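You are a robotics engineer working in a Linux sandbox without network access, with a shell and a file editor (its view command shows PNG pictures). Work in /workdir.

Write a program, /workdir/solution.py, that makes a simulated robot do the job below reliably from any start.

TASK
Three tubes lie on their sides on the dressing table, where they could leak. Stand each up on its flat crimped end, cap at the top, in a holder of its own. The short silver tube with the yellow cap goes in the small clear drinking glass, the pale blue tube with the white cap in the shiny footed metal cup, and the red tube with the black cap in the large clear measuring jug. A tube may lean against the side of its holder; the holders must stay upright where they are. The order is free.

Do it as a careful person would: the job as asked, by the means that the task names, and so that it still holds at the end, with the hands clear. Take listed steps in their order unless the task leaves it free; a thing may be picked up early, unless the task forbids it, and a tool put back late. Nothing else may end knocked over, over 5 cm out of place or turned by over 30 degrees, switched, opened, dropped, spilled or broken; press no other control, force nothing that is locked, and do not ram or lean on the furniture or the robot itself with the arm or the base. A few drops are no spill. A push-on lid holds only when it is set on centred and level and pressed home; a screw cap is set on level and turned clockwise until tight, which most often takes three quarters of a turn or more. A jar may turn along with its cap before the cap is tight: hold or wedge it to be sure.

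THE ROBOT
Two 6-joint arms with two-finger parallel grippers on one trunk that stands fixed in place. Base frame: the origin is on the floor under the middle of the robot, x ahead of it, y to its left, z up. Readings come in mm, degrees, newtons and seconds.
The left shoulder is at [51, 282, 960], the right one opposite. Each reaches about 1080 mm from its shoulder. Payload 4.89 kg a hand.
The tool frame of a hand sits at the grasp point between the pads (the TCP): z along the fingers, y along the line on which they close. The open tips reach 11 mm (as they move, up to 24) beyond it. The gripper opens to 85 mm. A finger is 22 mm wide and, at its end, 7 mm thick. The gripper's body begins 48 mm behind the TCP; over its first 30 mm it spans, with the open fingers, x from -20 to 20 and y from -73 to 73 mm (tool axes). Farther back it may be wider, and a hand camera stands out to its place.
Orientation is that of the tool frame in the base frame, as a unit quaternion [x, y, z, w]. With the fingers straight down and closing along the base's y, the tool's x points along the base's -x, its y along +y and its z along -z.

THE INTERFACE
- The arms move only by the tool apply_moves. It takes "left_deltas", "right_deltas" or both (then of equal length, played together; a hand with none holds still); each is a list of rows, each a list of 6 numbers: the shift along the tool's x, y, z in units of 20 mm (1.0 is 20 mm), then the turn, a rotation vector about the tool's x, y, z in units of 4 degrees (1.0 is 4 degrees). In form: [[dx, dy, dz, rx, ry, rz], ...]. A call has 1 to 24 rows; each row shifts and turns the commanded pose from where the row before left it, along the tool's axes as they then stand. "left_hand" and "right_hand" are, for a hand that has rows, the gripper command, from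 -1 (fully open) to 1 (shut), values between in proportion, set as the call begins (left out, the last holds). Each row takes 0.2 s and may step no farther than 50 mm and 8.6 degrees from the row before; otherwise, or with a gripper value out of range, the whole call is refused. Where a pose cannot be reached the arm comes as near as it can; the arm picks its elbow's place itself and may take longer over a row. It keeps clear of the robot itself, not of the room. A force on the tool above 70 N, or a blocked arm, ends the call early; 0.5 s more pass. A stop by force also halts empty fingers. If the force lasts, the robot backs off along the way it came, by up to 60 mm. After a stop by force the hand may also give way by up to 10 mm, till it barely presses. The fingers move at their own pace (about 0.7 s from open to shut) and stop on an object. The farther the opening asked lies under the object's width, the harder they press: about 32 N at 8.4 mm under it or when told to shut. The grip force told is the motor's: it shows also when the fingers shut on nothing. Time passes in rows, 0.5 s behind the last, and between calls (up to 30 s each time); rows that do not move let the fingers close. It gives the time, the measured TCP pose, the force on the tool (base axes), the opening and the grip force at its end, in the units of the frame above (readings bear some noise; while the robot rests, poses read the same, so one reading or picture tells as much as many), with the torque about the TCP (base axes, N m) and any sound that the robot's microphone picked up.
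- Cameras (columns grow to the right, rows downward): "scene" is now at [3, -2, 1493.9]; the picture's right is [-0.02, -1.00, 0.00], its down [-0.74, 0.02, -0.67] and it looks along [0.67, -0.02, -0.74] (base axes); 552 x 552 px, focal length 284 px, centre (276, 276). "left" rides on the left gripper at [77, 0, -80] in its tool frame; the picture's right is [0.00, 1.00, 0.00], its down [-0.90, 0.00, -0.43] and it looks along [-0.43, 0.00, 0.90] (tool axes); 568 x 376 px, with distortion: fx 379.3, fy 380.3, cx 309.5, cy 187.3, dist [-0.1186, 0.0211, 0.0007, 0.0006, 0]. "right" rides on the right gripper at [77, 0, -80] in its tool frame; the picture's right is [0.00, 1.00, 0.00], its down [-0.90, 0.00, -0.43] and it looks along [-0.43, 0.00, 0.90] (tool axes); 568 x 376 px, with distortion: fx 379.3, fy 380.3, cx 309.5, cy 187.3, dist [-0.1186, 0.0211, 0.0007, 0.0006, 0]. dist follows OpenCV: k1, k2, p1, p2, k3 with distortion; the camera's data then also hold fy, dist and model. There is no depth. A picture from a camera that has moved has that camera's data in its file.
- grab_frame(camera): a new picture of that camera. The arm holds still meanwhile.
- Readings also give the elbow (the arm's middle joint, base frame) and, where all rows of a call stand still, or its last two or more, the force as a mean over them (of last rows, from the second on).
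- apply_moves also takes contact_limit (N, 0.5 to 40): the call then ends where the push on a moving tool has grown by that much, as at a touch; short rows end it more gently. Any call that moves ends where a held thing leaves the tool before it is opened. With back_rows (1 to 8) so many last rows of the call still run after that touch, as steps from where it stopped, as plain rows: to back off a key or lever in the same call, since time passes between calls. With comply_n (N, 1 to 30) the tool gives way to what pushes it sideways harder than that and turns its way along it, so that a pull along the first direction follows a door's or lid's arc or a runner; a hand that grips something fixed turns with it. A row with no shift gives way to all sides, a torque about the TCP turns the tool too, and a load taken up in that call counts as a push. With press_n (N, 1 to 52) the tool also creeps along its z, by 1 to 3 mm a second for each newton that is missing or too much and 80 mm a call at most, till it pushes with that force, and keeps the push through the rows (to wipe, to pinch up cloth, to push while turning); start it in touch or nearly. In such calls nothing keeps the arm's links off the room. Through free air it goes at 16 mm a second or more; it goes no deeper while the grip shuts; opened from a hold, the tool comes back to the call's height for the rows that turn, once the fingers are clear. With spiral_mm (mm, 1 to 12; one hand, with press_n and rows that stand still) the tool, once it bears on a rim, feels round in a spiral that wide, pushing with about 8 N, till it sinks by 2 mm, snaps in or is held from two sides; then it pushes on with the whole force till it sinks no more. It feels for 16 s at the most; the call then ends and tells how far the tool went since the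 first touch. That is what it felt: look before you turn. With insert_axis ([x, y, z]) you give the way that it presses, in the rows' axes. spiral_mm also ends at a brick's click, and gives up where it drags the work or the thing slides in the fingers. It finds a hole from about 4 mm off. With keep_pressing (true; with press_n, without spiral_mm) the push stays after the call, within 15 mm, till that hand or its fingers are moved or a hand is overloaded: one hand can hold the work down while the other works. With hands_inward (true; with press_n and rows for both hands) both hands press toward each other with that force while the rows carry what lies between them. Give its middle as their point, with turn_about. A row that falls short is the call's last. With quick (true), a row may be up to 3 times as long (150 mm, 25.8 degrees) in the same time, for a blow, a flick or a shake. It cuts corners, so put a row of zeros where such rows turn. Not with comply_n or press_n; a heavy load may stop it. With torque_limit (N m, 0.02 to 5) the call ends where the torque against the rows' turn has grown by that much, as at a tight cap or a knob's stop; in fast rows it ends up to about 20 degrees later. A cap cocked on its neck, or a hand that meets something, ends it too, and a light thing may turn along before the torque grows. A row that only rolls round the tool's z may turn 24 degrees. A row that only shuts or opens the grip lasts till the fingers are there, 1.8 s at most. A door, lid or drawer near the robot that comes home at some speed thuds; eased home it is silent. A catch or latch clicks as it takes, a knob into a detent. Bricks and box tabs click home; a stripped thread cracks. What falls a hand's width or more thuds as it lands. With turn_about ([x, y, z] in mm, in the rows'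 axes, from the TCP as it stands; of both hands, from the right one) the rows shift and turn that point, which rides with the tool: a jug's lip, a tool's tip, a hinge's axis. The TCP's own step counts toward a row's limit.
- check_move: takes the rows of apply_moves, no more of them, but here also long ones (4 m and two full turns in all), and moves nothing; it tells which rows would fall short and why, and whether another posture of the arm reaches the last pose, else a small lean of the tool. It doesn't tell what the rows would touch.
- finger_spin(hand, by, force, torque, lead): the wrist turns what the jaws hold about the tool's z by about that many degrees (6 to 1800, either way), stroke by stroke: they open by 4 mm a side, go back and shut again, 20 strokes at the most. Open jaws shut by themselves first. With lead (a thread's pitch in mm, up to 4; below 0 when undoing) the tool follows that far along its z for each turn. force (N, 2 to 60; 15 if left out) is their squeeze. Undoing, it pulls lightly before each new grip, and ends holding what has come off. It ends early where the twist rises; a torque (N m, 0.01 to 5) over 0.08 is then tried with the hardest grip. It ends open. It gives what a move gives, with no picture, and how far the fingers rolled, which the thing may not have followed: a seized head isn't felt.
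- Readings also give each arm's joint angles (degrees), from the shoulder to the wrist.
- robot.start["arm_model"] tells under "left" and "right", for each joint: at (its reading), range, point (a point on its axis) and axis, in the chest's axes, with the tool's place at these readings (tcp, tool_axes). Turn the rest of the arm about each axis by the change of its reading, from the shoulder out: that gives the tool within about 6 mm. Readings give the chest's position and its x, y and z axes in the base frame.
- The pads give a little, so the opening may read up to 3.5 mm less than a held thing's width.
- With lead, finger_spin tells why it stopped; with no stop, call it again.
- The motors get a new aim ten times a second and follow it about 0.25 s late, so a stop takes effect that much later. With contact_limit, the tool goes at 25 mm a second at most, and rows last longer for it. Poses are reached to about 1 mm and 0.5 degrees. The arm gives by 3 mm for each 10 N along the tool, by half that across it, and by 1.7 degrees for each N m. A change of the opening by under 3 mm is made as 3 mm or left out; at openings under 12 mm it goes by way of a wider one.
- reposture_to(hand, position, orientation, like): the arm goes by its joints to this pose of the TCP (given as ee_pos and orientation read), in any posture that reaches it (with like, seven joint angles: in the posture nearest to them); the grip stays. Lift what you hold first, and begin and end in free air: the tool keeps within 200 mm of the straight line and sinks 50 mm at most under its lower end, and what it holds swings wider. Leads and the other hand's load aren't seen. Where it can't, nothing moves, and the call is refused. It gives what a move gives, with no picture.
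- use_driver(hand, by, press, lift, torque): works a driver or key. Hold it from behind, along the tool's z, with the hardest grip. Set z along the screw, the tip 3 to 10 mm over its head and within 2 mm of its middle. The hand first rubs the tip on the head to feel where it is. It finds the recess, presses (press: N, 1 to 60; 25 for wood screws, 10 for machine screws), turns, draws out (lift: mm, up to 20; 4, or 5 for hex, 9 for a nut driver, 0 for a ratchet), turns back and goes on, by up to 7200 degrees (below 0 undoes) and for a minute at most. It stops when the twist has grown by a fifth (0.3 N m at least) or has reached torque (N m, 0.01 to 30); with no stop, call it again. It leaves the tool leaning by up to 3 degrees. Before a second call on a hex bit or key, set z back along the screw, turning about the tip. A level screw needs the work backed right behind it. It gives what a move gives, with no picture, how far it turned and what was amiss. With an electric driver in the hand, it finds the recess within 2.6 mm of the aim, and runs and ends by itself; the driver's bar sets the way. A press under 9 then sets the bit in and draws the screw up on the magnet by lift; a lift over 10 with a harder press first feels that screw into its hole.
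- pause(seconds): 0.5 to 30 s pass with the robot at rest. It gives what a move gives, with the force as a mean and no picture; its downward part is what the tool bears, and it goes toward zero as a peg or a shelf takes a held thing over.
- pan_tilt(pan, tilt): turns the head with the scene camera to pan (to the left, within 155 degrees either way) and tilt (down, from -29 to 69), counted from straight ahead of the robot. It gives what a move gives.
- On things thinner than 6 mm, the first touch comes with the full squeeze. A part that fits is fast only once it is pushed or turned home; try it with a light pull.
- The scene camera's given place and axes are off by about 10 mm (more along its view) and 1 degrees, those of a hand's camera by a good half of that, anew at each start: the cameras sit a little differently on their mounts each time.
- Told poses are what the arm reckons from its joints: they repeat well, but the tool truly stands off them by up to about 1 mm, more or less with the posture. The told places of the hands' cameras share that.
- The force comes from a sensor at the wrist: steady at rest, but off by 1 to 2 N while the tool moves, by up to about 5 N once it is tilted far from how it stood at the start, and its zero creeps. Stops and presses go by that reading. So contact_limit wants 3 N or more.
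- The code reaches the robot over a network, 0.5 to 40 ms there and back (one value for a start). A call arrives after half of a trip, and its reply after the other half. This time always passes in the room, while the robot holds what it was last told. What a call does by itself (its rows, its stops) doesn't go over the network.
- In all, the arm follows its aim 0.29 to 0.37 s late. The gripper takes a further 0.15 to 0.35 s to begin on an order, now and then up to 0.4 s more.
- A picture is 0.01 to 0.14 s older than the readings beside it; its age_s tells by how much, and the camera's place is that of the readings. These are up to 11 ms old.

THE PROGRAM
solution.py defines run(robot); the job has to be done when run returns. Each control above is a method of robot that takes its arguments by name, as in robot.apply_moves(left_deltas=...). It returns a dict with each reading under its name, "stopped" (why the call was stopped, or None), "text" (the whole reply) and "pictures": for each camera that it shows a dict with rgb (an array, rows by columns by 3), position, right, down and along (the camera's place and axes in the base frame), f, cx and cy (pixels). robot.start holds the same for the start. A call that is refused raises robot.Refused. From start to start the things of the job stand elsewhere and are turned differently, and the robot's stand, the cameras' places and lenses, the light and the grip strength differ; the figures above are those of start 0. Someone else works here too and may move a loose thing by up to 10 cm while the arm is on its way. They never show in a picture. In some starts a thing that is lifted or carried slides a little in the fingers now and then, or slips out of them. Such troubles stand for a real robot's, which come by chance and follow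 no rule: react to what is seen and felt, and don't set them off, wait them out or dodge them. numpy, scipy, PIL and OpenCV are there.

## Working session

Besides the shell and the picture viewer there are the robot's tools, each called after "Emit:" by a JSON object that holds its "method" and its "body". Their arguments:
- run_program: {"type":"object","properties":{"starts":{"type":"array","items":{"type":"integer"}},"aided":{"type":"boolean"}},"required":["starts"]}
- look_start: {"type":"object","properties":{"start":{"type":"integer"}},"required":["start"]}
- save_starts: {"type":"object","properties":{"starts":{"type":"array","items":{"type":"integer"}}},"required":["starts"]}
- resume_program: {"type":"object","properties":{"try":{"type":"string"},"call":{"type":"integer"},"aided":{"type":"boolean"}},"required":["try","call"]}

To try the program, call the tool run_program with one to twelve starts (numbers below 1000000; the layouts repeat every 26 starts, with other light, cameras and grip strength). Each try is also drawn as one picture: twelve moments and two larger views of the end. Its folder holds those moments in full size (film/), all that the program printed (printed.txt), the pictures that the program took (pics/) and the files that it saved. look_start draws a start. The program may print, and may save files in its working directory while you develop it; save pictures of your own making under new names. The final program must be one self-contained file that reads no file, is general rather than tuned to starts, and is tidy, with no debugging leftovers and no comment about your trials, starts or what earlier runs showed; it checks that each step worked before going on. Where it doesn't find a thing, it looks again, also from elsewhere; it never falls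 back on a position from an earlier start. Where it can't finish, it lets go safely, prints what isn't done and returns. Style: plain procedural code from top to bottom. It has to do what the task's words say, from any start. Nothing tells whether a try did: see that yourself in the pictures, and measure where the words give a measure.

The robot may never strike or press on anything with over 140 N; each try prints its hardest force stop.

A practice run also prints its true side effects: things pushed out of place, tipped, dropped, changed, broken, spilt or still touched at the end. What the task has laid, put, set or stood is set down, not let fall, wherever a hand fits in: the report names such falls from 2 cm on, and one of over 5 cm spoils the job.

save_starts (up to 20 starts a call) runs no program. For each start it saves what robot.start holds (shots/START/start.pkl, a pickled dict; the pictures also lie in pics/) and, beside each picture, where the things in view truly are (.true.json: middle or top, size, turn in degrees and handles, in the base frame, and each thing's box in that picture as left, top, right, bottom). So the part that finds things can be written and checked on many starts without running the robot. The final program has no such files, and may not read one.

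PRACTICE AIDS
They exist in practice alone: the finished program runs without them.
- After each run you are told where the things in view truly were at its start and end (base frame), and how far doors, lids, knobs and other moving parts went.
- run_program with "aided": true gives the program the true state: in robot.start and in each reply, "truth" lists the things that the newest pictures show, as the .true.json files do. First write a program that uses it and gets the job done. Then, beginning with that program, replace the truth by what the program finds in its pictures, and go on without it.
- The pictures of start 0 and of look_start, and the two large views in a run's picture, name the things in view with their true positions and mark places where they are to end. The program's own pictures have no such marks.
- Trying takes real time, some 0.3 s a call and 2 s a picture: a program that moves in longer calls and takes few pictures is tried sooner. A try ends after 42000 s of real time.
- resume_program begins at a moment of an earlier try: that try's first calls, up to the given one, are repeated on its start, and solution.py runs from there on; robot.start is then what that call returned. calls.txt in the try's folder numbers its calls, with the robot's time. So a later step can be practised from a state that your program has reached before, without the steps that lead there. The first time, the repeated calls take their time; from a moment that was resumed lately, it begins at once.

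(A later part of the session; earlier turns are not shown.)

Emit:
{"method": "run_program", "body": {"starts": [985955,678501,87096,379296,81959,951130,229516,496073,716793,248396,923897,203317]}}

```text
start 985955: the program ran to its end; ended at 445 s after 229 calls; force stops 0; side effects: none; picture: runs/019_start985955/film.png
truly, at the start (base frame, mm): foot cream tube middle [841.0, 105.0, 830.0], turned -161.0 degrees; rinse cup top [706.0, 85.0, 826.0], turned -166.0 degrees; hand cream tube middle [717.0, 314.0, 829.0], turned -8.0 degrees; tumbler top [715.0, 506.0, 834.0], turned 47.0 degrees; hair gloss tube middle [771.0, -100.0, 829.0], turned -85.0 degrees; jug top [752.0, -361.0, 824.0], turned -44.0 degrees; measuring jug middle [763.0, -371.0, 892.0], turned -44.0 degrees; rinsing glass middle [706.0, 85.0, 868.0], turned -166.0 degrees; hand cream cap middle [727.0, 376.0, 836.0], turned -8.0 degrees; hair gloss cap middle [844.0, -93.0, 834.0], turned -85.0 degrees; toothbrush tumbler middle [715.0, 506.0, 871.0], turned 47.0 degrees
truly, at the end (base frame, mm): foot cream tube middle [717.0, 77.0, 883.0], turned -129.0 degrees; rinse cup top [706.0, 85.0, 826.0], turned -166.0 degrees; hand cream tube middle [722.0, 517.0, 899.0], turned -40.0 degrees; tumbler top [715.0, 506.0, 834.0], turned 47.0 degrees; hair gloss tube middle [778.0, -358.0, 898.0], turned -81.0 degrees; jug top [752.0, -361.0, 824.0], turned -44.0 degrees; night light middle [582.0, 779.0, 1218.0], turned -90.0 degrees; hand cream cap middle [728.0, 523.0, 961.0], turned -40.0 degrees; hair gloss cap middle [795.0, -355.0, 970.0], turned -81.0 degrees
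truly, parts that move: towel warmer door turns from 0 (shut) to 80 (open) degrees: -0 at the start, -0 to -0 on the way, -0 at the end; top left table drawer slides from 0 (shut) to 380 (open) mm: 0 at the start, 0 to 0 on the way, 0 at the end; towel warmer switch turns from -10 (shut) to 10 (open) degrees: -10 at the start, -10 to -10 on the way, -10 at the end; middle left table drawer slides from 0 (shut) to 380 (open) mm: -0 at the start, -0 to -0 on the way, -0 at the end; cleaner start button slides from 0 (shut) to 3 (open) mm: -0 at the start, -0 to -0 on the way, -0 at the end; ultrasonic cleaner lid turns from 0 (shut) to 100 (open) degrees: -0 at the start, -0 to -0 on the way, -0 at the end; top right table drawer slides from 0 (shut) to 380 (open) mm: 0 at the start, 0 to 0 on the way, 0 at the end
Looking again: the red tube slipped out of the fingers.
The silver tube stands in the glass.
The blue tube stands in the metal cup.
The red tube stands in the jug.

start 678501: the program ran to its end; ended at 381 s after 195 calls; force stops 0; side effects: none; picture: runs/019_start678501/film.png
truly, at the start (base frame, mm): foot cream tube middle [868.0, 176.0, 830.0], turned -19.0 degrees; rinse cup top [809.0, 17.0, 826.0], turned 26.0 degrees; hand cream tube middle [756.0, 224.0, 829.0], turned 130.0 degrees; tumbler top [743.0, 496.0, 834.0], turned -146.0 degrees; hair gloss tube middle [797.0, -308.0, 829.0], turned -165.0 degrees; jug top [756.0, -471.0, 824.0], turned -96.0 degrees; hand cream cap middle [708.0, 184.0, 836.0], turned 130.0 degrees; toothbrush tumbler middle [743.0, 496.0, 871.0], turned -146.0 degrees; foot cream cap middle [886.0, 227.0, 837.0], turned -19.0 degrees; rinsing glass middle [809.0, 17.0, 868.0], turned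 26.0 degrees; measuring jug middle [754.0, -486.0, 892.0], turned -96.0 degrees; hair gloss cap middle [817.0, -379.0, 834.0], turned -165.0 degrees
truly, at the end (base frame, mm): foot cream tube middle [814.0, 27.0, 882.0], turned -17.0 degrees; rinse cup top [809.0, 17.0, 826.0], turned 26.0 degrees; hand cream tube middle [755.0, 496.0, 898.0], turned -93.0 degrees; tumbler top [743.0, 496.0, 834.0], turned -146.0 degrees; hair gloss tube middle [781.0, -470.0, 898.0], turned -90.0 degrees; jug top [756.0, -471.0, 824.0], turned -96.0 degrees; hand cream cap middle [766.0, 496.0, 960.0], turned -93.0 degrees; hair gloss cap middle [799.0, -470.0, 970.0], turned -90.0 degrees
truly, parts that move: towel warmer door turns from 0 (shut) to 80 (open) degrees: -0 at the start, -0 to -0 on the way, -0 at the end; top left table drawer slides from 0 (shut) to 380 (open) mm: 0 at the start, 0 to 0 on the way, 0 at the end; towel warmer switch turns from -10 (shut) to 10 (open) degrees: -10 at the start, -10 to -10 on the way, -10 at the end; cleaner start button slides from 0 (shut) to 3 (open) mm: -0 at the start, -0 to -0 on the way, -0 at the end; ultrasonic cleaner lid turns from 0 (shut) to 100 (open) degrees: -0 at the start, -0 to -0 on the way, -0 at the end; top right table drawer slides from 0 (shut) to 380 (open) mm: 0 at the start, 0 to 0 on the way, 0 at the end
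The silver tube stands in the glass.
The blue tube stands in the metal cup.
The red tube stands in the jug.

start 87096: the program ran to its end; ended at 480 s after 232 calls; force stops 0; side effects: none; picture: runs/019_start87096/film.png
truly, at the start (base frame, mm): foot cream tube middle [832.0, 196.0, 830.0], turned 142.0 degrees; rinse cup top [761.0, -21.0, 826.0], turned -120.0 degrees; hand cream tube middle [1015.0, 208.0, 829.0], turned 93.0 degrees; tumbler top [944.0, 370.0, 834.0], turned -172.0 degrees; hair gloss tube middle [774.0, -94.0, 829.0], turned -61.0 degrees; jug top [719.0, -258.0, 824.0], turned -116.0 degrees; measuring jug middle [713.0, -271.0, 892.0], turned -116.0 degrees; rinsing glass middle [761.0, -21.0, 868.0], turned -120.0 degrees; hair gloss cap middle [839.0, -59.0, 835.0], turned -61.0 degrees; foot cream cap middle [865.0, 239.0, 837.0], turned 142.0 degrees; sponge middle [940.0, -210.0, 836.0]; makeup brush middle [930.0, -370.0, 836.0], turned 90.0 degrees; electric toothbrush middle [1000.0, -120.0, 935.0], turned 0.0 degrees; toothbrush tumbler middle [944.0, 370.0, 871.0], turned -172.0 degrees
truly, at the end (base frame, mm): foot cream tube middle [772.0, -19.0, 882.0], turned 109.0 degrees; rinse cup top [761.0, -21.0, 826.0], turned -120.0 degrees; hand cream tube middle [957.0, 373.0, 899.0], turned 110.0 degrees; tumbler top [944.0, 370.0, 834.0], turned -172.0 degrees; hair gloss tube middle [723.0, -283.0, 898.0], turned -179.0 degrees; jug top [719.0, -258.0, 824.0], turned -116.0 degrees; night light middle [532.0, 779.0, 1218.0], turned -90.0 degrees; hair gloss cap middle [725.0, -300.0, 970.0], turned -179.0 degrees
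truly, parts that move: towel warmer door turns from 0 (shut) to 80 (open) degrees: -0 at the start, -0 to -0 on the way, -0 at the end; towel warmer switch turns from -10 (shut) to 10 (open) degrees: -10 at the start, -10 to -10 on the way, -10 at the end; top left table drawer slides from 0 (shut) to 380 (open) mm: 0 at the start, 0 to 0 on the way, 0 at the end; cleaner start button slides from 0 (shut) to 3 (open) mm: -0 at the start, -0 to -0 on the way, -0 at the end; ultrasonic cleaner lid turns from 0 (shut) to 100 (open) degrees: -0 at the start, -0 to -0 on the way, -0 at the end; top right table drawer slides from 0 (shut) to 380 (open) mm: 0 at the start, 0 to 0 on the way, 0 at the end
The silver tube stands in the glass.
The blue tube stands in the metal cup.
The red tube stands in the jug.

start 379296: the program ran to its end; ended at 378 s after 192 calls; force stops 0; side effects: none; picture: runs/019_start379296/film.png
truly, at the start (base frame, mm): foot cream tube middle [736.0, -13.0, 830.0], turned 117.0 degrees; rinse cup top [640.0, -220.0, 826.0], turned 131.0 degrees; hand cream tube middle [882.0, 149.0, 829.0], turned 164.0 degrees; tumbler top [791.0, 320.0, 834.0], turned 25.0 degrees; hair gloss tube middle [767.0, -271.0, 829.0], turned -178.0 degrees; jug top [686.0, -519.0, 824.0], turned 43.0 degrees; rinsing glass middle [640.0, -220.0, 868.0], turned 131.0 degrees; hair gloss cap middle [769.0, -345.0, 834.0], turned -178.0 degrees; measuring jug middle [697.0, -509.0, 892.0], turned 43.0 degrees; foot cream cap middle [687.0, -37.0, 837.0], turned 117.0 degrees; toothbrush tumbler middle [791.0, 320.0, 871.0], turned 25.0 degrees; sponge middle [940.0, -260.0, 836.0]; hand cream cap middle [864.0, 89.0, 836.0], turned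 164.0 degrees; makeup brush middle [930.0, -420.0, 836.0], turned 90.0 degrees; electric toothbrush middle [1000.0, -170.0, 935.0], turned 0.0 degrees; foundation bottle middle [1000.0, -355.0, 855.0], turned -70.0 degrees
truly, at the end (base frame, mm): foot cream tube middle [639.0, -232.0, 882.0], turned 169.0 degrees; rinse cup top [640.0, -220.0, 826.0], turned 131.0 degrees; hand cream tube middle [800.0, 330.0, 899.0], turned -42.0 degrees; tumbler top [791.0, 320.0, 834.0], turned 25.0 degrees; hair gloss tube middle [672.0, -541.0, 897.0], turned 153.0 degrees; jug top [686.0, -519.0, 824.0], turned 43.0 degrees; hair gloss cap middle [661.0, -559.0, 969.0], turned 153.0 degrees; foot cream cap middle [637.0, -242.0, 937.0], turned 169.0 degrees; measuring jug middle [697.0, -509.0, 892.0], turned 43.0 degrees; rinsing glass middle [640.0, -220.0, 868.0], turned 131.0 degrees
truly, parts that move: towel warmer door turns from 0 (shut) to 80 (open) degrees: -0 at the start, -0 to -0 on the way, -0 at the end; towel warmer switch turns from -10 (shut) to 10 (open) degrees: -10 at the start, -10 to -10 on the way, -10 at the end; cleaner start button slides from 0 (shut) to 3 (open) mm: -0 at the start, -0 to -0 on the way, -0 at the end; ultrasonic cleaner lid turns from 0 (shut) to 100 (open) degrees: -0 at the start, -0 to -0 on the way, -0 at the end; top left table drawer slides from 0 (shut) to 380 (open) mm: 0 at the start, 0 to 0 on the way, 0 at the end; top right table drawer slides from 0 (shut) to 380 (open) mm: 0 at the start, 0 to 0 on the way, 0 at the end
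The silver tube stands in the glass.
The blue tube stands in the metal cup.
The red tube stands in the jug.

start 81959: the program ran to its end; ended at 474 s after 236 calls; force stops 0; side effects: none; picture: runs/019_start81959/film.png
truly, at the start (base frame, mm): foot cream tube middle [929.0, 192.0, 832.0], turned 89.0 degrees; rinse cup top [712.0, 20.0, 826.0], turned 45.0 degrees; hand cream tube middle [896.0, 282.0, 829.0], turned 105.0 degrees; tumbler top [743.0, 564.0, 834.0], turned 25.0 degrees; hair gloss tube middle [885.0, -59.0, 829.0], turned 85.0 degrees; jug top [754.0, -341.0, 824.0], turned -37.0 degrees; toothbrush tumbler middle [743.0, 564.0, 871.0], turned 25.0 degrees; measuring jug middle [766.0, -350.0, 892.0], turned -37.0 degrees; rinsing glass middle [712.0, 20.0, 868.0], turned 45.0 degrees; hand cream cap middle [836.0, 266.0, 836.0], turned 105.0 degrees
truly, at the end (base frame, mm): foot cream tube middle [709.0, 9.0, 882.0], turned -21.0 degrees; rinse cup top [712.0, 20.0, 826.0], turned 45.0 degrees; hand cream tube middle [756.0, 566.0, 899.0], turned -83.0 degrees; tumbler top [743.0, 564.0, 834.0], turned 25.0 degrees; hair gloss tube middle [779.0, -339.0, 898.0], turned 100.0 degrees; jug top [754.0, -341.0, 824.0], turned -37.0 degrees; night light middle [582.0, 829.0, 1218.0], turned -90.0 degrees; hand cream cap middle [764.0, 567.0, 961.0], turned -83.0 degrees; hair gloss cap middle [797.0, -335.0, 969.0], turned 100.0 degrees
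truly, parts that move: towel warmer door turns from 0 (shut) to 80 (open) degrees: -0 at the start, -0 to -0 on the way, -0 at the end; towel warmer switch turns from -10 (shut) to 10 (open) degrees: -10 at the start, -10 to -10 on the way, -10 at the end; top left table drawer slides from 0 (shut) to 380 (open) mm: 0 at the start, 0 to 0 on the way, 0 at the end; cleaner start button slides from 0 (shut) to 3 (open) mm: -0 at the start, -0 to -0 on the way, -0 at the end; top right table drawer slides from 0 (shut) to 380 (open) mm: 0 at the start, 0 to 0 on the way, 0 at the end; ultrasonic cleaner lid turns from 0 (shut) to 100 (open) degrees: -0 at the start, -0 to -0 on the way, -0 at the end
The silver tube stands in the glass.
The blue tube stands in the metal cup.
The red tube stands in the jug.

start 951130: the program ran to its end; ended at 481 s after 250 calls; force stops 0; side effects: none; picture: runs/019_start951130/film.png
truly, at the start (base frame, mm): foot cream tube middle [775.0, -40.0, 830.0], turned 152.0 degrees; rinse cup top [633.0, -265.0, 826.0], turned 96.0 degrees; hand cream tube middle [663.0, 244.0, 829.0], turned -10.0 degrees; tumbler top [822.0, 246.0, 834.0], turned -151.0 degrees; hair gloss tube middle [697.0, -123.0, 829.0], turned -131.0 degrees; jug top [706.0, -467.0, 824.0], turned -175.0 degrees; rinsing glass middle [633.0, -265.0, 868.0], turned 96.0 degrees; measuring jug middle [691.0, -468.0, 892.0], turned -175.0 degrees; hair gloss cap middle [752.0, -172.0, 835.0], turned -131.0 degrees; hand cream cap middle [675.0, 306.0, 836.0], turned -10.0 degrees; toothbrush tumbler middle [822.0, 246.0, 871.0], turned -151.0 degrees; foot cream cap middle [748.0, -88.0, 837.0], turned 152.0 degrees; makeup brush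 middle [930.0, -420.0, 836.0], turned 90.0 degrees; sponge middle [940.0, -260.0, 836.0]; foundation cap middle [1000.0, -355.0, 897.0], turned -70.0 degrees
truly, at the end (base frame, mm): foot cream tube middle [631.0, -277.0, 882.0], turned 167.0 degrees; rinse cup top [633.0, -265.0, 826.0], turned 95.0 degrees; hand cream tube middle [834.0, 246.0, 898.0], turned -75.0 degrees; tumbler top [822.0, 246.0, 834.0], turned -151.0 degrees; hair gloss tube middle [695.0, -486.0, 897.0], turned 153.0 degrees; jug top [706.0, -467.0, 824.0], turned -175.0 degrees; foot cream cap middle [629.0, -286.0, 937.0], turned 167.0 degrees; hair gloss cap middle [686.0, -504.0, 968.0], turned 153.0 degrees; measuring jug middle [691.0, -468.0, 892.0], turned -175.0 degrees; rinsing glass middle [633.0, -265.0, 868.0], turned 95.0 degrees
truly, parts that move: towel warmer door turns from 0 (shut) to 80 (open) degrees: -0 at the start, -0 to -0 on the way, -0 at the end; towel warmer switch turns from -10 (shut) to 10 (open) degrees: -10 at the start, -10 to -10 on the way, -10 at the end; cleaner start button slides from 0 (shut) to 3 (open) mm: -0 at the start, -0 to -0 on the way, -0 at the end; top left table drawer slides from 0 (shut) to 380 (open) mm: 0 at the start, 0 to 0 on the way, 0 at the end; top right table drawer slides from 0 (shut) to 380 (open) mm: 0 at the start, 0 to 0 on the way, 0 at the end
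Looking again: the blue tube slipped out of the fingers.
Looking again: the blue tube slipped out of the fingers.
Looking again: the blue tube slipped out of the fingers.
The silver tube stands in the glass.
The blue tube stands in the metal cup.
The red tube stands in the jug.

start 229516: the program ran to its end; ended at 547 s after 272 calls; force stops 0; side effects: none; picture: runs/019_start229516/film.png
truly, at the start (base frame, mm): foot cream tube middle [892.0, 93.0, 830.0], turned 90.0 degrees; rinse cup top [781.0, 99.0, 826.0], turned -28.0 degrees; hand cream tube middle [829.0, 175.0, 829.0], turned 105.0 degrees; tumbler top [748.0, 445.0, 834.0], turned 51.0 degrees; hair gloss tube middle [743.0, -16.0, 829.0], turned 30.0 degrees; jug top [795.0, -381.0, 824.0], turned -11.0 degrees; measuring jug middle [809.0, -384.0, 892.0], turned -11.0 degrees; hair gloss cap middle [707.0, 48.0, 834.0], turned 30.0 degrees; hand cream cap middle [769.0, 158.0, 836.0], turned 105.0 degrees; rinsing glass middle [781.0, 99.0, 868.0], turned -28.0 degrees; toothbrush tumbler middle [748.0, 445.0, 871.0], turned 51.0 degrees; foot cream cap middle [837.0, 92.0, 837.0], turned 90.0 degrees
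truly, at the end (base frame, mm): foot cream tube middle [784.0, 109.0, 882.0], turned -15.0 degrees; rinse cup top [781.0, 99.0, 826.0], turned -28.0 degrees; hand cream tube middle [760.0, 447.0, 899.0], turned -78.0 degrees; tumbler top [748.0, 445.0, 834.0], turned 51.0 degrees; hair gloss tube middle [808.0, -361.0, 898.0], turned -41.0 degrees; jug top [795.0, -381.0, 824.0], turned -11.0 degrees; hand cream cap middle [769.0, 449.0, 961.0], turned -78.0 degrees
truly, parts that move: top left table drawer slides from 0 (shut) to 380 (open) mm: 0 at the start, 0 to 0 on the way, 0 at the end; top right table drawer slides from 0 (shut) to 380 (open) mm: 0 at the start, 0 to 0 on the way, 0 at the end; towel warmer switch turns from -10 (shut) to 10 (open) degrees: -10 at the start, -10 to -10 on the way, -10 at the end; towel warmer door turns from 0 (shut) to 80 (open) degrees: -0 at the start, -0 to -0 on the way, -0 at the end; cleaner start button slides from 0 (shut) to 3 (open) mm: -0 at the start, -0 to -0 on the way, -0 at the end; ultrasonic cleaner lid turns from 0 (shut) to 100 (open) degrees: -0 at the start, -0 to -0 on the way, -0 at the end
Looking again: the blue tube slipped out of the fingers.
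The silver tube stands in the glass.
The blue tube stands in the metal cup.
The red tube stands in the jug.

start 496073: the program ran to its end; ended at 386 s after 199 calls; force stops 0; side effects: none; picture: runs/019_start496073/film.png
truly, at the start (base frame, mm): foot cream tube middle [830.0, 157.0, 830.0], turned -1.0 degrees; rinse cup top [789.0, -46.0, 826.0], turned -143.0 degrees; hand cream tube middle [836.0, 264.0, 829.0], turned 97.0 degrees; tumbler top [685.0, 304.0, 834.0], turned 167.0 degrees; hair gloss tube middle [685.0, -152.0, 829.0], turned 20.0 degrees; jug top [751.0, -514.0, 824.0], turned -93.0 degrees; toothbrush tumbler middle [685.0, 304.0, 871.0], turned 167.0 degrees; hand cream cap middle [774.0, 256.0, 836.0], turned 97.0 degrees; foot cream cap middle [831.0, 211.0, 837.0], turned -1.0 degrees; hair gloss cap middle [659.0, -83.0, 835.0], turned 20.0 degrees; rinsing glass middle [789.0, -46.0, 868.0], turned -143.0 degrees; measuring jug middle [750.0, -529.0, 892.0], turned -93.0 degrees
truly, at the end (base frame, mm): foot cream tube middle [799.0, -44.0, 882.0], turned -70.0 degrees; rinse cup top [789.0, -46.0, 826.0], turned -143.0 degrees; hand cream tube middle [685.0, 316.0, 898.0], turned 0.0 degrees; tumbler top [685.0, 304.0, 834.0], turned 167.0 degrees; hair gloss tube middle [775.0, -512.0, 898.0], turned -92.0 degrees; jug top [751.0, -514.0, 824.0], turned -93.0 degrees; light switch middle [411.0, -762.0, 1174.0], turned to 6.0 degrees (shut -6.0, open 6.0); hand cream cap middle [685.0, 328.0, 960.0], turned 0.0 degrees; hair gloss cap middle [794.0, -512.0, 969.0], turned -92.0 degrees
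truly, parts that move: towel warmer door turns from 0 (shut) to 80 (open) degrees: -0 at the start, -0 to -0 on the way, -0 at the end; top right table drawer slides from 0 (shut) to 380 (open) mm: 0 at the start, 0 to 0 on the way, 0 at the end; top left table drawer slides from 0 (shut) to 380 (open) mm: 0 at the start, 0 to 0 on the way, 0 at the end; towel warmer switch turns from -10 (shut) to 10 (open) degrees: -10 at the start, -10 to -10 on the way, -10 at the end; cleaner start button slides from 0 (shut) to 3 (open) mm: -0 at the start, -0 to -0 on the way, -0 at the end; light switch turns from -6 (shut) to 6 (open) degrees: 6 at the start, 6 to 6 on the way, 6 at the end
The silver tube stands in the glass.
The blue tube stands in the metal cup.
The red tube stands in the jug.

start 716793: the program ran to its end; ended at 458 s after 230 calls; force stops 0; side effects: none; picture: runs/019_start716793/film.png
truly, at the start (base frame, mm): foot cream tube middle [802.0, 48.0, 830.0], turned -88.0 degrees; rinse cup top [798.0, -69.0, 826.0], turned 87.0 degrees; hand cream tube middle [844.0, 283.0, 829.0], turned -65.0 degrees; tumbler top [753.0, 481.0, 834.0], turned 133.0 degrees; hair gloss tube middle [692.0, -202.0, 829.0], turned -99.0 degrees; jug top [775.0, -427.0, 824.0], turned 9.0 degrees; toothbrush tumbler middle [753.0, 481.0, 871.0], turned 133.0 degrees; hair gloss cap middle [765.0, -214.0, 834.0], turned -99.0 degrees; hand cream cap middle [900.0, 310.0, 836.0], turned -65.0 degrees; rinsing glass middle [798.0, -69.0, 868.0], turned 87.0 degrees; measuring jug middle [789.0, -425.0, 892.0], turned 9.0 degrees; foot cream cap middle [856.0, 52.0, 837.0], turned -88.0 degrees; top left table drawer middle [810.0, 410.0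, 692.0], slid to 0.0 (shut 0.0, open 380.0)
truly, at the end (base frame, mm): foot cream tube middle [808.0, -66.0, 882.0], turned -78.0 degrees; rinse cup top [798.0, -69.0, 826.0], turned 87.0 degrees; hand cream tube middle [764.0, 485.0, 898.0], turned -70.0 degrees; tumbler top [753.0, 481.0, 834.0], turned 133.0 degrees; hair gloss tube middle [797.0, -443.0, 898.0], turned -118.0 degrees; hand cream cap middle [774.0, 489.0, 961.0], turned -70.0 degrees
truly, parts that move: top left table drawer slides from 0 (shut) to 380 (open) mm: 0 at the start, 0 to 0 on the way, 0 at the end; towel warmer door turns from 0 (shut) to 80 (open) degrees: -0 at the start, -0 to -0 on the way, -0 at the end; towel warmer switch turns from -10 (shut) to 10 (open) degrees: -10 at the start, -10 to -10 on the way, -10 at the end; cleaner start button slides from 0 (shut) to 3 (open) mm: -0 at the start, -0 to -0 on the way, -0 at the end; hair dryer switch slides from 0 (shut) to 12 (open) mm: -0 at the start, -0 to -0 on the way, -0 at the end; top right table drawer slides from 0 (shut) to 380 (open) mm: 0 at the start, 0 to 0 on the way, 0 at the end; ultrasonic cleaner lid turns from 0 (shut) to 100 (open) degrees: -0 at the start, -0 to -0 on the way, -0 at the end
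The silver tube stands in the glass.
The blue tube stands in the metal cup.
The red tube stands in the jug.

start 248396: the program ran to its end; ended at 537 s after 272 calls; force stops 0; side effects: none; picture: runs/019_start248396/film.png
truly, at the start (base frame, mm): foot cream tube middle [967.0, 173.0, 830.0], turned 107.0 degrees; rinse cup top [737.0, 15.0, 826.0], turned 25.0 degrees; hand cream tube middle [730.0, 264.0, 829.0], turned 161.0 degrees; tumbler top [794.0, 405.0, 834.0], turned -84.0 degrees; hair gloss tube middle [817.0, -178.0, 829.0], turned -121.0 degrees; jug top [767.0, -334.0, 824.0], turned -131.0 degrees; hand cream cap middle [709.0, 205.0, 836.0], turned 161.0 degrees; measuring jug middle [757.0, -345.0, 892.0], turned -131.0 degrees; rinsing glass middle [737.0, 15.0, 868.0], turned 25.0 degrees; toothbrush tumbler middle [794.0, 405.0, 871.0], turned -84.0 degrees; hair gloss cap middle [880.0, -216.0, 834.0], turned -121.0 degrees
truly, at the end (base frame, mm): foot cream tube middle [745.0, 22.0, 882.0], turned 131.0 degrees; rinse cup top [737.0, 15.0, 826.0], turned 25.0 degrees; hand cream tube middle [806.0, 403.0, 898.0], turned -105.0 degrees; tumbler top [794.0, 405.0, 834.0], turned -84.0 degrees; hair gloss tube middle [777.0, -311.0, 897.0], turned -18.0 degrees; jug top [767.0, -334.0, 824.0], turned -131.0 degrees
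truly, parts that move: towel warmer door turns from 0 (shut) to 80 (open) degrees: -0 at the start, -0 to -0 on the way, -0 at the end; top left table drawer slides from 0 (shut) to 380 (open) mm: 0 at the start, 0 to 0 on the way, 0 at the end; towel warmer switch turns from -10 (shut) to 10 (open) degrees: -10 at the start, -10 to -10 on the way, -10 at the end; hair dryer switch slides from 0 (shut) to 12 (open) mm: -0 at the start, -0 to -0 on the way, -0 at the end; top right table drawer slides from 0 (shut) to 380 (open) mm: 0 at the start, 0 to 0 on the way, 0 at the end; cleaner start button slides from 0 (shut) to 3 (open) mm: -0 at the start, -0 to -0 on the way, -0 at the end; ultrasonic cleaner lid turns from 0 (shut) to 100 (open) degrees: -0 at the start, -0 to -0 on the way, -0 at the end
Looking again: the fingers didn't close on the silver tube as they should.
The silver tube stands in the glass.
The blue tube stands in the metal cup.
The red tube stands in the jug.

start 923897: the program ran to its end; ended at 379 s after 194 calls; force stops 0; side effects: none; picture: runs/019_start923897/film.png
truly, at the start (base frame, mm): foot cream tube middle [709.0, -46.0, 830.0], turned 116.0 degrees; rinse cup top [914.0, -109.0, 826.0], turned -146.0 degrees; hand cream tube middle [764.0, 64.0, 829.0], turned 120.0 degrees; tumbler top [806.0, 526.0, 834.0], turned -157.0 degrees; hair gloss tube middle [832.0, -314.0, 829.0], turned -95.0 degrees; jug top [734.0, -510.0, 824.0], turned 67.0 degrees; foot cream cap middle [660.0, -70.0, 837.0], turned 116.0 degrees; measuring jug middle [740.0, -497.0, 892.0], turned 67.0 degrees; hand cream cap middle [710.0, 33.0, 836.0], turned 120.0 degrees
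truly, at the end (base frame, mm): foot cream tube middle [922.0, -116.0, 882.0], turned -130.0 degrees; rinse cup top [914.0, -109.0, 826.0], turned -146.0 degrees; hand cream tube middle [818.0, 533.0, 899.0], turned -54.0 degrees; tumbler top [806.0, 526.0, 834.0], turned -157.0 degrees; hair gloss tube middle [759.0, -499.0, 899.0], turned -61.0 degrees; jug top [734.0, -510.0, 824.0], turned 67.0 degrees; night light middle [582.0, 729.0, 1218.0], turned -90.0 degrees; hair gloss cap middle [774.0, -493.0, 971.0], turned -61.0 degrees
truly, parts that move: towel warmer door turns from 0 (shut) to 80 (open) degrees: -0 at the start, -0 to -0 on the way, -0 at the end; cleaner start button slides from 0 (shut) to 3 (open) mm: -0 at the start, -0 to -0 on the way, -0 at the end; towel warmer switch turns from -10 (shut) to 10 (open) degrees: -10 at the start, -10 to -10 on the way, -10 at the end; ultrasonic cleaner lid turns from 0 (shut) to 100 (open) degrees: -0 at the start, -0 to -0 on the way, -0 at the end; top left table drawer slides from 0 (shut) to 380 (open) mm: 0 at the start, 0 to 0 on the way, 0 at the end; top right table drawer slides from 0 (shut) to 380 (open) mm: 0 at the start, 0 to 0 on the way, 0 at the end
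The silver tube stands in the glass.
The blue tube stands in the metal cup.
The red tube stands in the jug.

start 203317: the program ran to its end; ended at 468 s after 227 calls; force stops 0; side effects: none; picture: runs/019_start203317/film.png
truly, at the start (base frame, mm): foot cream tube middle [699.0, 224.0, 830.0], turned 6.0 degrees; rinse cup top [845.0, 128.0, 826.0], turned 14.0 degrees; hand cream tube middle [950.0, 232.0, 832.0], turned -123.0 degrees; tumbler top [769.0, 507.0, 834.0], turned -178.0 degrees; hair gloss tube middle [761.0, -24.0, 829.0], turned -78.0 degrees; jug top [828.0, -149.0, 824.0], turned 67.0 degrees; measuring jug middle [834.0, -136.0, 892.0], turned 67.0 degrees; foot cream cap middle [692.0, 279.0, 837.0], turned 6.0 degrees; hair gloss cap middle [833.0, -7.0, 835.0], turned -78.0 degrees; toothbrush tumbler middle [769.0, 507.0, 871.0], turned -178.0 degrees; rinsing glass middle [845.0, 128.0, 868.0], turned 14.0 degrees
truly, at the end (base frame, mm): foot cream tube middle [854.0, 134.0, 882.0], turned -62.0 degrees; rinse cup top [845.0, 128.0, 826.0], turned 14.0 degrees; hand cream tube middle [781.0, 503.0, 899.0], turned -112.0 degrees; tumbler top [769.0, 507.0, 834.0], turned -178.0 degrees; hair gloss tube middle [847.0, -166.0, 898.0], turned -131.0 degrees; jug top [828.0, -149.0, 824.0], turned 67.0 degrees; night light middle [582.0, 829.0, 1218.0], turned -90.0 degrees; hand cream cap middle [790.0, 499.0, 961.0], turned -112.0 degrees
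truly, parts that move: towel warmer door turns from 0 (shut) to 80 (open) degrees: -0 at the start, -0 to -0 on the way, -0 at the end; top left table drawer slides from 0 (shut) to 380 (open) mm: 0 at the start, 0 to 0 on the way, 0 at the end; towel warmer switch turns from -10 (shut) to 10 (open) degrees: -10 at the start, -10 to -10 on the way, -10 at the end; cleaner start button slides from 0 (shut) to 3 (open) mm: -0 at the start, -0 to -0 on the way, -0 at the end; ultrasonic cleaner lid turns from 0 (shut) to 100 (open) degrees: -0 at the start, -0 to -0 on the way, -0 at the end
The silver tube stands in the glass.
The blue tube stands in the metal cup.
The red tube stands in the jug.
```

Emit:
{"method": "run_program", "body": {"starts": [975405,528232,957242,310550,178199,975895,322715]}}

```text
start 975405: the program ran to its end; ended at 463 s after 233 calls; force stops 0; side effects: none; picture: runs/020_start975405/film.png
truly, at the start (base frame, mm): foot cream tube middle [990.0, 108.0, 830.0], turned -41.0 degrees; rinse cup top [872.0, -120.0, 826.0], turned -25.0 degrees; hand cream tube middle [821.0, 217.0, 829.0], turned -120.0 degrees; tumbler top [890.0, 561.0, 834.0], turned 57.0 degrees; hair gloss tube middle [816.0, -227.0, 829.0], turned -50.0 degrees; jug top [860.0, -533.0, 824.0], turned 105.0 degrees; hand cream cap middle [767.0, 247.0, 836.0], turned -120.0 degrees; measuring jug middle [856.0, -519.0, 892.0], turned 105.0 degrees; hair gloss cap middle [873.0, -180.0, 835.0], turned -50.0 degrees; rinsing glass middle [872.0, -120.0, 868.0], turned -25.0 degrees; toothbrush tumbler middle [890.0, 561.0, 871.0], turned 57.0 degrees
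truly, at the end (base frame, mm): foot cream tube middle [880.0, -127.0, 882.0], turned -130.0 degrees; rinse cup top [872.0, -120.0, 826.0], turned -25.0 degrees; hand cream tube middle [895.0, 572.0, 898.0], turned 156.0 degrees; tumbler top [890.0, 561.0, 834.0], turned 57.0 degrees; hair gloss tube middle [885.0, -535.0, 898.0], turned -90.0 degrees; jug top [860.0, -533.0, 824.0], turned 105.0 degrees; night light middle [632.0, 779.0, 1218.0], turned -90.0 degrees
truly, parts that move: top left table drawer slides from 0 (shut) to 380 (open) mm: 0 at the start, 0 to 0 on the way, 0 at the end; towel warmer door turns from 0 (shut) to 80 (open) degrees: -0 at the start, -0 to -0 on the way, -0 at the end; top right table drawer slides from 0 (shut) to 380 (open) mm: 0 at the start, 0 to 0 on the way, 0 at the end; hair dryer switch slides from 0 (shut) to 12 (open) mm: -0 at the start, -0 to -0 on the way, -0 at the end; cleaner start button slides from 0 (shut) to 3 (open) mm: -0 at the start, -0 to -0 on the way, -0 at the end; towel warmer switch turns from -10 (shut) to 10 (open) degrees: -10 at the start, -10 to -10 on the way, -10 at the end; ultrasonic cleaner lid turns from 0 (shut) to 100 (open) degrees: -0 at the start, -0 to -0 on the way, -0 at the end
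The silver tube stands in the glass.
The blue tube stands in the metal cup.
The red tube stands in the jug.

start 528232: the program ran to its end; ended at 660 s after 338 calls; force stops 0; side effects: none; picture: runs/020_start528232/film.png
truly, at the start (base frame, mm): foot cream tube middle [899.0, 20.0, 830.0], turned -42.0 degrees; rinse cup top [876.0, -170.0, 826.0], turned 101.0 degrees; hand cream tube middle [768.0, 234.0, 829.0], turned -7.0 degrees; tumbler top [796.0, 374.0, 834.0], turned 85.0 degrees; hair gloss tube middle [835.0, -200.0, 829.0], turned -135.0 degrees; jug top [806.0, -501.0, 824.0], turned 8.0 degrees; hand cream cap middle [777.0, 296.0, 836.0], turned -7.0 degrees; toothbrush tumbler middle [796.0, 374.0, 871.0], turned 85.0 degrees; rinsing glass middle [876.0, -170.0, 868.0], turned 101.0 degrees
truly, at the end (base frame, mm): foot cream tube middle [883.0, -180.0, 882.0], turned -141.0 degrees; rinse cup top [876.0, -170.0, 826.0], turned 101.0 degrees; hand cream tube middle [808.0, 369.0, 899.0], turned -111.0 degrees; tumbler top [796.0, 374.0, 834.0], turned 85.0 degrees; hair gloss tube middle [809.0, -526.0, 898.0], turned -178.0 degrees; jug top [806.0, -501.0, 824.0], turned 8.0 degrees
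truly, parts that move: top left table drawer slides from 0 (shut) to 380 (open) mm: 0 at the start, 0 to 0 on the way, 0 at the end; towel warmer switch turns from -10 (shut) to 10 (open) degrees: -10 at the start, -10 to -10 on the way, -10 at the end; towel warmer door turns from 0 (shut) to 80 (open) degrees: -0 at the start, -0 to -0 on the way, -0 at the end; cleaner start button slides from 0 (shut) to 3 (open) mm: -0 at the start, -0 to -0 on the way, -0 at the end; ultrasonic cleaner lid turns from 0 (shut) to 100 (open) degrees: -0 at the start, -0 to -0 on the way, -0 at the end; top right table drawer slides from 0 (shut) to 380 (open) mm: 0 at the start, 0 to 0 on the way, 0 at the end
Looking again: the blue tube slipped out of the fingers.
Looking again: the blue tube slipped out of the fingers.
The silver tube stands in the glass.
The blue tube stands in the metal cup.
The red tube stands in the jug.

start 957242: the program ran to its end; ended at 734 s after 367 calls; force stops 0; side effects: none; picture: runs/020_start957242/film.png
truly, at the start (base frame, mm): foot cream tube middle [793.0, 73.0, 830.0], turned 81.0 degrees; rinse cup top [895.0, -73.0, 826.0], turned -108.0 degrees; hand cream tube middle [905.0, 268.0, 829.0], turned -99.0 degrees; tumbler top [759.0, 362.0, 834.0], turned -9.0 degrees; hair gloss tube middle [744.0, -195.0, 829.0], turned 88.0 degrees; jug top [709.0, -395.0, 824.0], turned 6.0 degrees; toothbrush tumbler middle [759.0, 362.0, 871.0], turned -9.0 degrees; measuring jug middle [724.0, -394.0, 892.0], turned 6.0 degrees; foot cream cap middle [847.0, 65.0, 837.0], turned 81.0 degrees; hair gloss cap middle [817.0, -198.0, 834.0], turned 88.0 degrees
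truly, at the end (base frame, mm): foot cream tube middle [905.0, -79.0, 882.0], turned 68.0 degrees; rinse cup top [895.0, -73.0, 826.0], turned -109.0 degrees; hand cream tube middle [769.0, 354.0, 898.0], turned -129.0 degrees; tumbler top [759.0, 362.0, 834.0], turned -9.0 degrees; hair gloss tube middle [731.0, -408.0, 898.0], turned 63.0 degrees; jug top [709.0, -395.0, 824.0], turned 6.0 degrees; night light middle [532.0, 779.0, 1218.0], turned -90.0 degrees; hair gloss cap middle [747.0, -415.0, 970.0], turned 63.0 degrees; measuring jug middle [724.0, -394.0, 892.0], turned 6.0 degrees; hand cream cap middle [776.0, 347.0, 961.0], turned -129.0 degrees
truly, parts that move: towel warmer door turns from 0 (shut) to 80 (open) degrees: -0 at the start, -0 to -0 on the way, -0 at the end; towel warmer switch turns from -10 (shut) to 10 (open) degrees: -10 at the start, -10 to -10 on the way, -10 at the end; cleaner start button slides from 0 (shut) to 3 (open) mm: -0 at the start, -0 to -0 on the way, -0 at the end; ultrasonic cleaner lid turns from 0 (shut) to 100 (open) degrees: -0 at the start, -0 to -0 on the way, -0 at the end; top left table drawer slides from 0 (shut) to 380 (open) mm: 0 at the start, 0 to 0 on the way, 0 at the end; top right table drawer slides from 0 (shut) to 380 (open) mm: 0 at the start, 0 to 0 on the way, 0 at the end
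Looking again: the red tube slipped out of the fingers.
Looking again: the red tube slipped out of the fingers.
Looking again: the silver tube slipped out of the fingers.
The silver tube stands in the glass.
The blue tube stands in the metal cup.
The red tube stands in the jug.

start 310550: the program ran to its end; ended at 741 s after 375 calls; force stops 0; side effects: none; picture: runs/020_start310550/film.png
truly, at the start (base frame, mm): foot cream tube middle [850.0, 141.0, 830.0], turned -78.0 degrees; rinse cup top [932.0, 25.0, 826.0], turned -6.0 degrees; hand cream tube middle [1074.0, 140.0, 829.0], turned -94.0 degrees; tumbler top [922.0, 242.0, 834.0], turned -114.0 degrees; hair gloss tube middle [809.0, -121.0, 829.0], turned 153.0 degrees; jug top [783.0, -453.0, 824.0], turned 17.0 degrees; measuring jug middle [797.0, -449.0, 892.0], turned 17.0 degrees; foot cream cap middle [903.0, 153.0, 837.0], turned -78.0 degrees
truly, at the end (base frame, mm): foot cream tube middle [944.0, 21.0, 883.0], turned -103.0 degrees; rinse cup top [932.0, 25.0, 826.0], turned -6.0 degrees; hand cream tube middle [932.0, 251.0, 899.0], turned -46.0 degrees; tumbler top [922.0, 242.0, 834.0], turned -114.0 degrees; hair gloss tube middle [802.0, -433.0, 899.0], turned 140.0 degrees; jug top [783.0, -453.0, 824.0], turned 17.0 degrees; light switch middle [461.0, -812.0, 1174.0], turned to 6.0 degrees (shut -6.0, open 6.0)
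truly, parts that move: cleaner start button slides from 0 (shut) to 3 (open) mm: -0 at the start, -0 to -0 on the way, -0 at the end; top right table drawer slides from 0 (shut) to 380 (open) mm: 0 at the start, 0 to 0 on the way, 0 at the end; towel warmer switch turns from -10 (shut) to 10 (open) degrees: -10 at the start, -10 to -10 on the way, -10 at the end; top left table drawer slides from 0 (shut) to 380 (open) mm: 0 at the start, 0 to 0 on the way, 0 at the end; towel warmer door turns from 0 (shut) to 80 (open) degrees: -0 at the start, -0 to -0 on the way, -0 at the end; ultrasonic cleaner lid turns from 0 (shut) to 100 (open) degrees: -0 at the start, -0 to -0 on the way, -0 at the end; light switch turns from -6 (shut) to 6 (open) degrees: 6 at the start, 6 to 6 on the way, 6 at the end
Looking again: the red tube slipped out of the fingers.
Looking again: the blue tube slipped out of the fingers.
Looking again: the blue tube slipped out of the fingers.
The silver tube stands in the glass.
The blue tube stands in the metal cup.
The red tube stands in the jug.

start 178199: the program ran to its end; ended at 474 s after 232 calls; force stops 0; side effects: none; picture: runs/020_start178199/film.png
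truly, at the start (base frame, mm): foot cream tube middle [744.0, 136.0, 830.0], turned 28.0 degrees; rinse cup top [809.0, -51.0, 826.0], turned -26.0 degrees; hand cream tube middle [887.0, 259.0, 829.0], turned -65.0 degrees; tumbler top [903.0, 160.0, 834.0], turned 89.0 degrees; hair gloss tube middle [788.0, -194.0, 829.0], turned -119.0 degrees; jug top [853.0, -354.0, 824.0], turned -91.0 degrees; foot cream cap middle [717.0, 183.0, 837.0], turned 28.0 degrees; measuring jug middle [853.0, -369.0, 892.0], turned -91.0 degrees; hair gloss cap middle [852.0, -230.0, 834.0], turned -119.0 degrees; rinsing glass middle [809.0, -51.0, 868.0], turned -26.0 degrees; toothbrush tumbler middle [903.0, 160.0, 871.0], turned 89.0 degrees
truly, at the end (base frame, mm): foot cream tube middle [820.0, -48.0, 882.0], turned -75.0 degrees; rinse cup top [809.0, -51.0, 826.0], turned -26.0 degrees; hand cream tube middle [911.0, 169.0, 898.0], turned -50.0 degrees; tumbler top [903.0, 160.0, 834.0], turned 89.0 degrees; hair gloss tube middle [862.0, -377.0, 898.0], turned -159.0 degrees; jug top [853.0, -354.0, 824.0], turned -91.0 degrees
truly, parts that move: towel warmer door turns from 0 (shut) to 80 (open) degrees: -0 at the start, -0 to -0 on the way, -0 at the end; top left table drawer slides from 0 (shut) to 380 (open) mm: 0 at the start, 0 to 0 on the way, 0 at the end; towel warmer switch turns from -10 (shut) to 10 (open) degrees: -10 at the start, -10 to -10 on the way, -10 at the end; cleaner start button slides from 0 (shut) to 3 (open) mm: -0 at the start, -0 to -0 on the way, -0 at the end; ultrasonic cleaner lid turns from 0 (shut) to 100 (open) degrees: -0 at the start, -0 to -0 on the way, -0 at the end; top right table drawer slides from 0 (shut)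 to 380 (open) mm: 0 at the start, 0 to 0 on the way, 0 at the end; hair dryer switch slides from 0 (shut) to 12 (open) mm: -0 at the start, -0 to -0 on the way, -0 at the end
The silver tube stands in the glass.
The blue tube stands in the metal cup.
The red tube stands in the jug.

start 975895: the program ran to its end; ended at 1896 s after 898 calls; force stops 0; side effects: none; picture: runs/020_start975895/film.png
truly, at the start (base frame, mm): foot cream tube middle [768.0, -8.0, 830.0], turned 75.0 degrees; rinse cup top [666.0, -89.0, 826.0], turned -70.0 degrees; hand cream tube middle [754.0, 92.0, 829.0], turned -97.0 degrees; tumbler top [751.0, 439.0, 834.0], turned -54.0 degrees; hair gloss tube middle [634.0, -371.0, 829.0], turned 168.0 degrees; jug top [700.0, -550.0, 824.0], turned 130.0 degrees; foot cream cap middle [716.0, 7.0, 837.0], turned 75.0 degrees; rinsing glass middle [666.0, -89.0, 868.0], turned -70.0 degrees; hair gloss cap middle [618.0, -443.0, 834.0], turned 168.0 degrees; hand cream cap middle [817.0, 84.0, 836.0], turned -97.0 degrees; measuring jug middle [691.0, -539.0, 892.0], turned 130.0 degrees; toothbrush tumbler middle [751.0, 439.0, 871.0], turned -54.0 degrees
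truly, at the end (base frame, mm): foot cream tube middle [662.0, -77.0, 882.0], turned 20.0 degrees; rinse cup top [666.0, -89.0, 826.0], turned -70.0 degrees; hand cream tube middle [810.0, 123.0, 829.0], turned 29.0 degrees; tumbler top [751.0, 439.0, 834.0], turned -54.0 degrees; hair gloss tube middle [718.0, -574.0, 897.0], turned -139.0 degrees; jug top [700.0, -550.0, 824.0], turned 130.0 degrees; light switch middle [361.0, -812.0, 1174.0], turned to 6.0 degrees (shut -6.0, open 6.0); hair gloss cap middle [734.0, -590.0, 967.0], turned -139.0 degrees; measuring jug middle [691.0, -539.0, 892.0], turned 130.0 degrees
truly, parts that move: towel warmer door turns from 0 (shut) to 80 (open) degrees: -0 at the start, -0 to -0 on the way, -0 at the end; towel warmer switch turns from -10 (shut) to 10 (open) degrees: -10 at the start, -10 to -10 on the way, -10 at the end; cleaner start button slides from 0 (shut) to 3 (open) mm: -0 at the start, -0 to -0 on the way, -0 at the end; top left table drawer slides from 0 (shut) to 380 (open) mm: 0 at the start, 0 to 0 on the way, 0 at the end; hair dryer switch slides from 0 (shut) to 12 (open) mm: -0 at the start, -0 to -0 on the way, -0 at the end; top right table drawer slides from 0 (shut) to 380 (open) mm: 0 at the start, 0 to 0 on the way, 0 at the end; middle right table drawer slides from 0 (shut) to 380 (open) mm: 0 at the start, 0 to 0 on the way, 0 at the end; ultrasonic cleaner lid turns from 0 (shut) to 100 (open) degrees: -0 at the start, -0 to -0 on the way, -0 at the end
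Looking again: none of the tubes that are left can be found and reached.
Looking again: the blue tube is no longer where it was.
Looking again: the blue tube is no longer where it was.
Looking again: none of the tubes that are left can be found and reached.
Looking again: the blue tube is no longer where it was.
Looking again: none of the tubes that are left can be found and reached.
Looking again: the blue tube is no longer where it was.
Looking again: the blue tube is no longer where it was.
Looking again: the blue tube is no longer where it was.
Looking again: the blue tube is no longer where it was.
Looking again: none of the tubes that are left can be found and reached.
Looking again: none of the tubes that are left can be found and reached.
Looking again: none of the tubes that are left can be found and reached.
Looking again: none of the tubes that are left can be found and reached.
The silver tube stands in the glass.
Not done: the blue tube isn't seen standing in the metal cup.
The red tube stands in the jug.

start 322715: the program ran to its end; ended at 388 s after 193 calls; force stops 0; side effects: none; picture: runs/020_start322715/film.png
truly, at the start (base frame, mm): foot cream tube middle [816.0, 289.0, 830.0], turned -98.0 degrees; rinse cup top [855.0, -35.0, 826.0], turned -35.0 degrees; hand cream tube middle [784.0, 464.0, 829.0], turned -7.0 degrees; tumbler top [907.0, 532.0, 834.0], turned 35.0 degrees; hair gloss tube middle [720.0, -35.0, 829.0], turned 3.0 degrees; jug top [777.0, -295.0, 824.0], turned -31.0 degrees; hair gloss cap middle [723.0, -108.0, 835.0], turned 3.0 degrees; foot cream cap middle [762.0, 295.0, 837.0], turned -98.0 degrees; measuring jug middle [790.0, -302.0, 892.0], turned -31.0 degrees; hand cream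 cap middle [792.0, 526.0, 836.0], turned -7.0 degrees; rinsing glass middle [855.0, -35.0, 868.0], turned -35.0 degrees
truly, at the end (base frame, mm): foot cream tube middle [865.0, -32.0, 882.0], turned 107.0 degrees; rinse cup top [854.0, -35.0, 826.0], turned -35.0 degrees; hand cream tube middle [914.0, 544.0, 899.0], turned -21.0 degrees; tumbler top [907.0, 532.0, 834.0], turned 35.0 degrees; hair gloss tube middle [799.0, -288.0, 898.0], turned 105.0 degrees; jug top [777.0, -295.0, 824.0], turned -31.0 degrees; night light middle [582.0, 829.0, 1218.0], turned -90.0 degrees
truly, parts that move: towel warmer door turns from 0 (shut) to 80 (open) degrees: -0 at the start, -0 to -0 on the way, -0 at the end; top left table drawer slides from 0 (shut) to 380 (open) mm: 0 at the start, 0 to 0 on the way, 0 at the end; towel warmer switch turns from -10 (shut) to 10 (open) degrees: -10 at the start, -10 to -10 on the way, -10 at the end; middle left table drawer slides from 0 (shut) to 380 (open) mm: -0 at the start, -0 to -0 on the way, -0 at the end; cleaner start button slides from 0 (shut) to 3 (open) mm: -0 at the start, -0 to -0 on the way, -0 at the end; top right table drawer slides from 0 (shut) to 380 (open) mm: 0 at the start, 0 to 0 on the way, 0 at the end
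The silver tube stands in the glass.
The blue tube stands in the metal cup.
The red tube stands in the jug.
```

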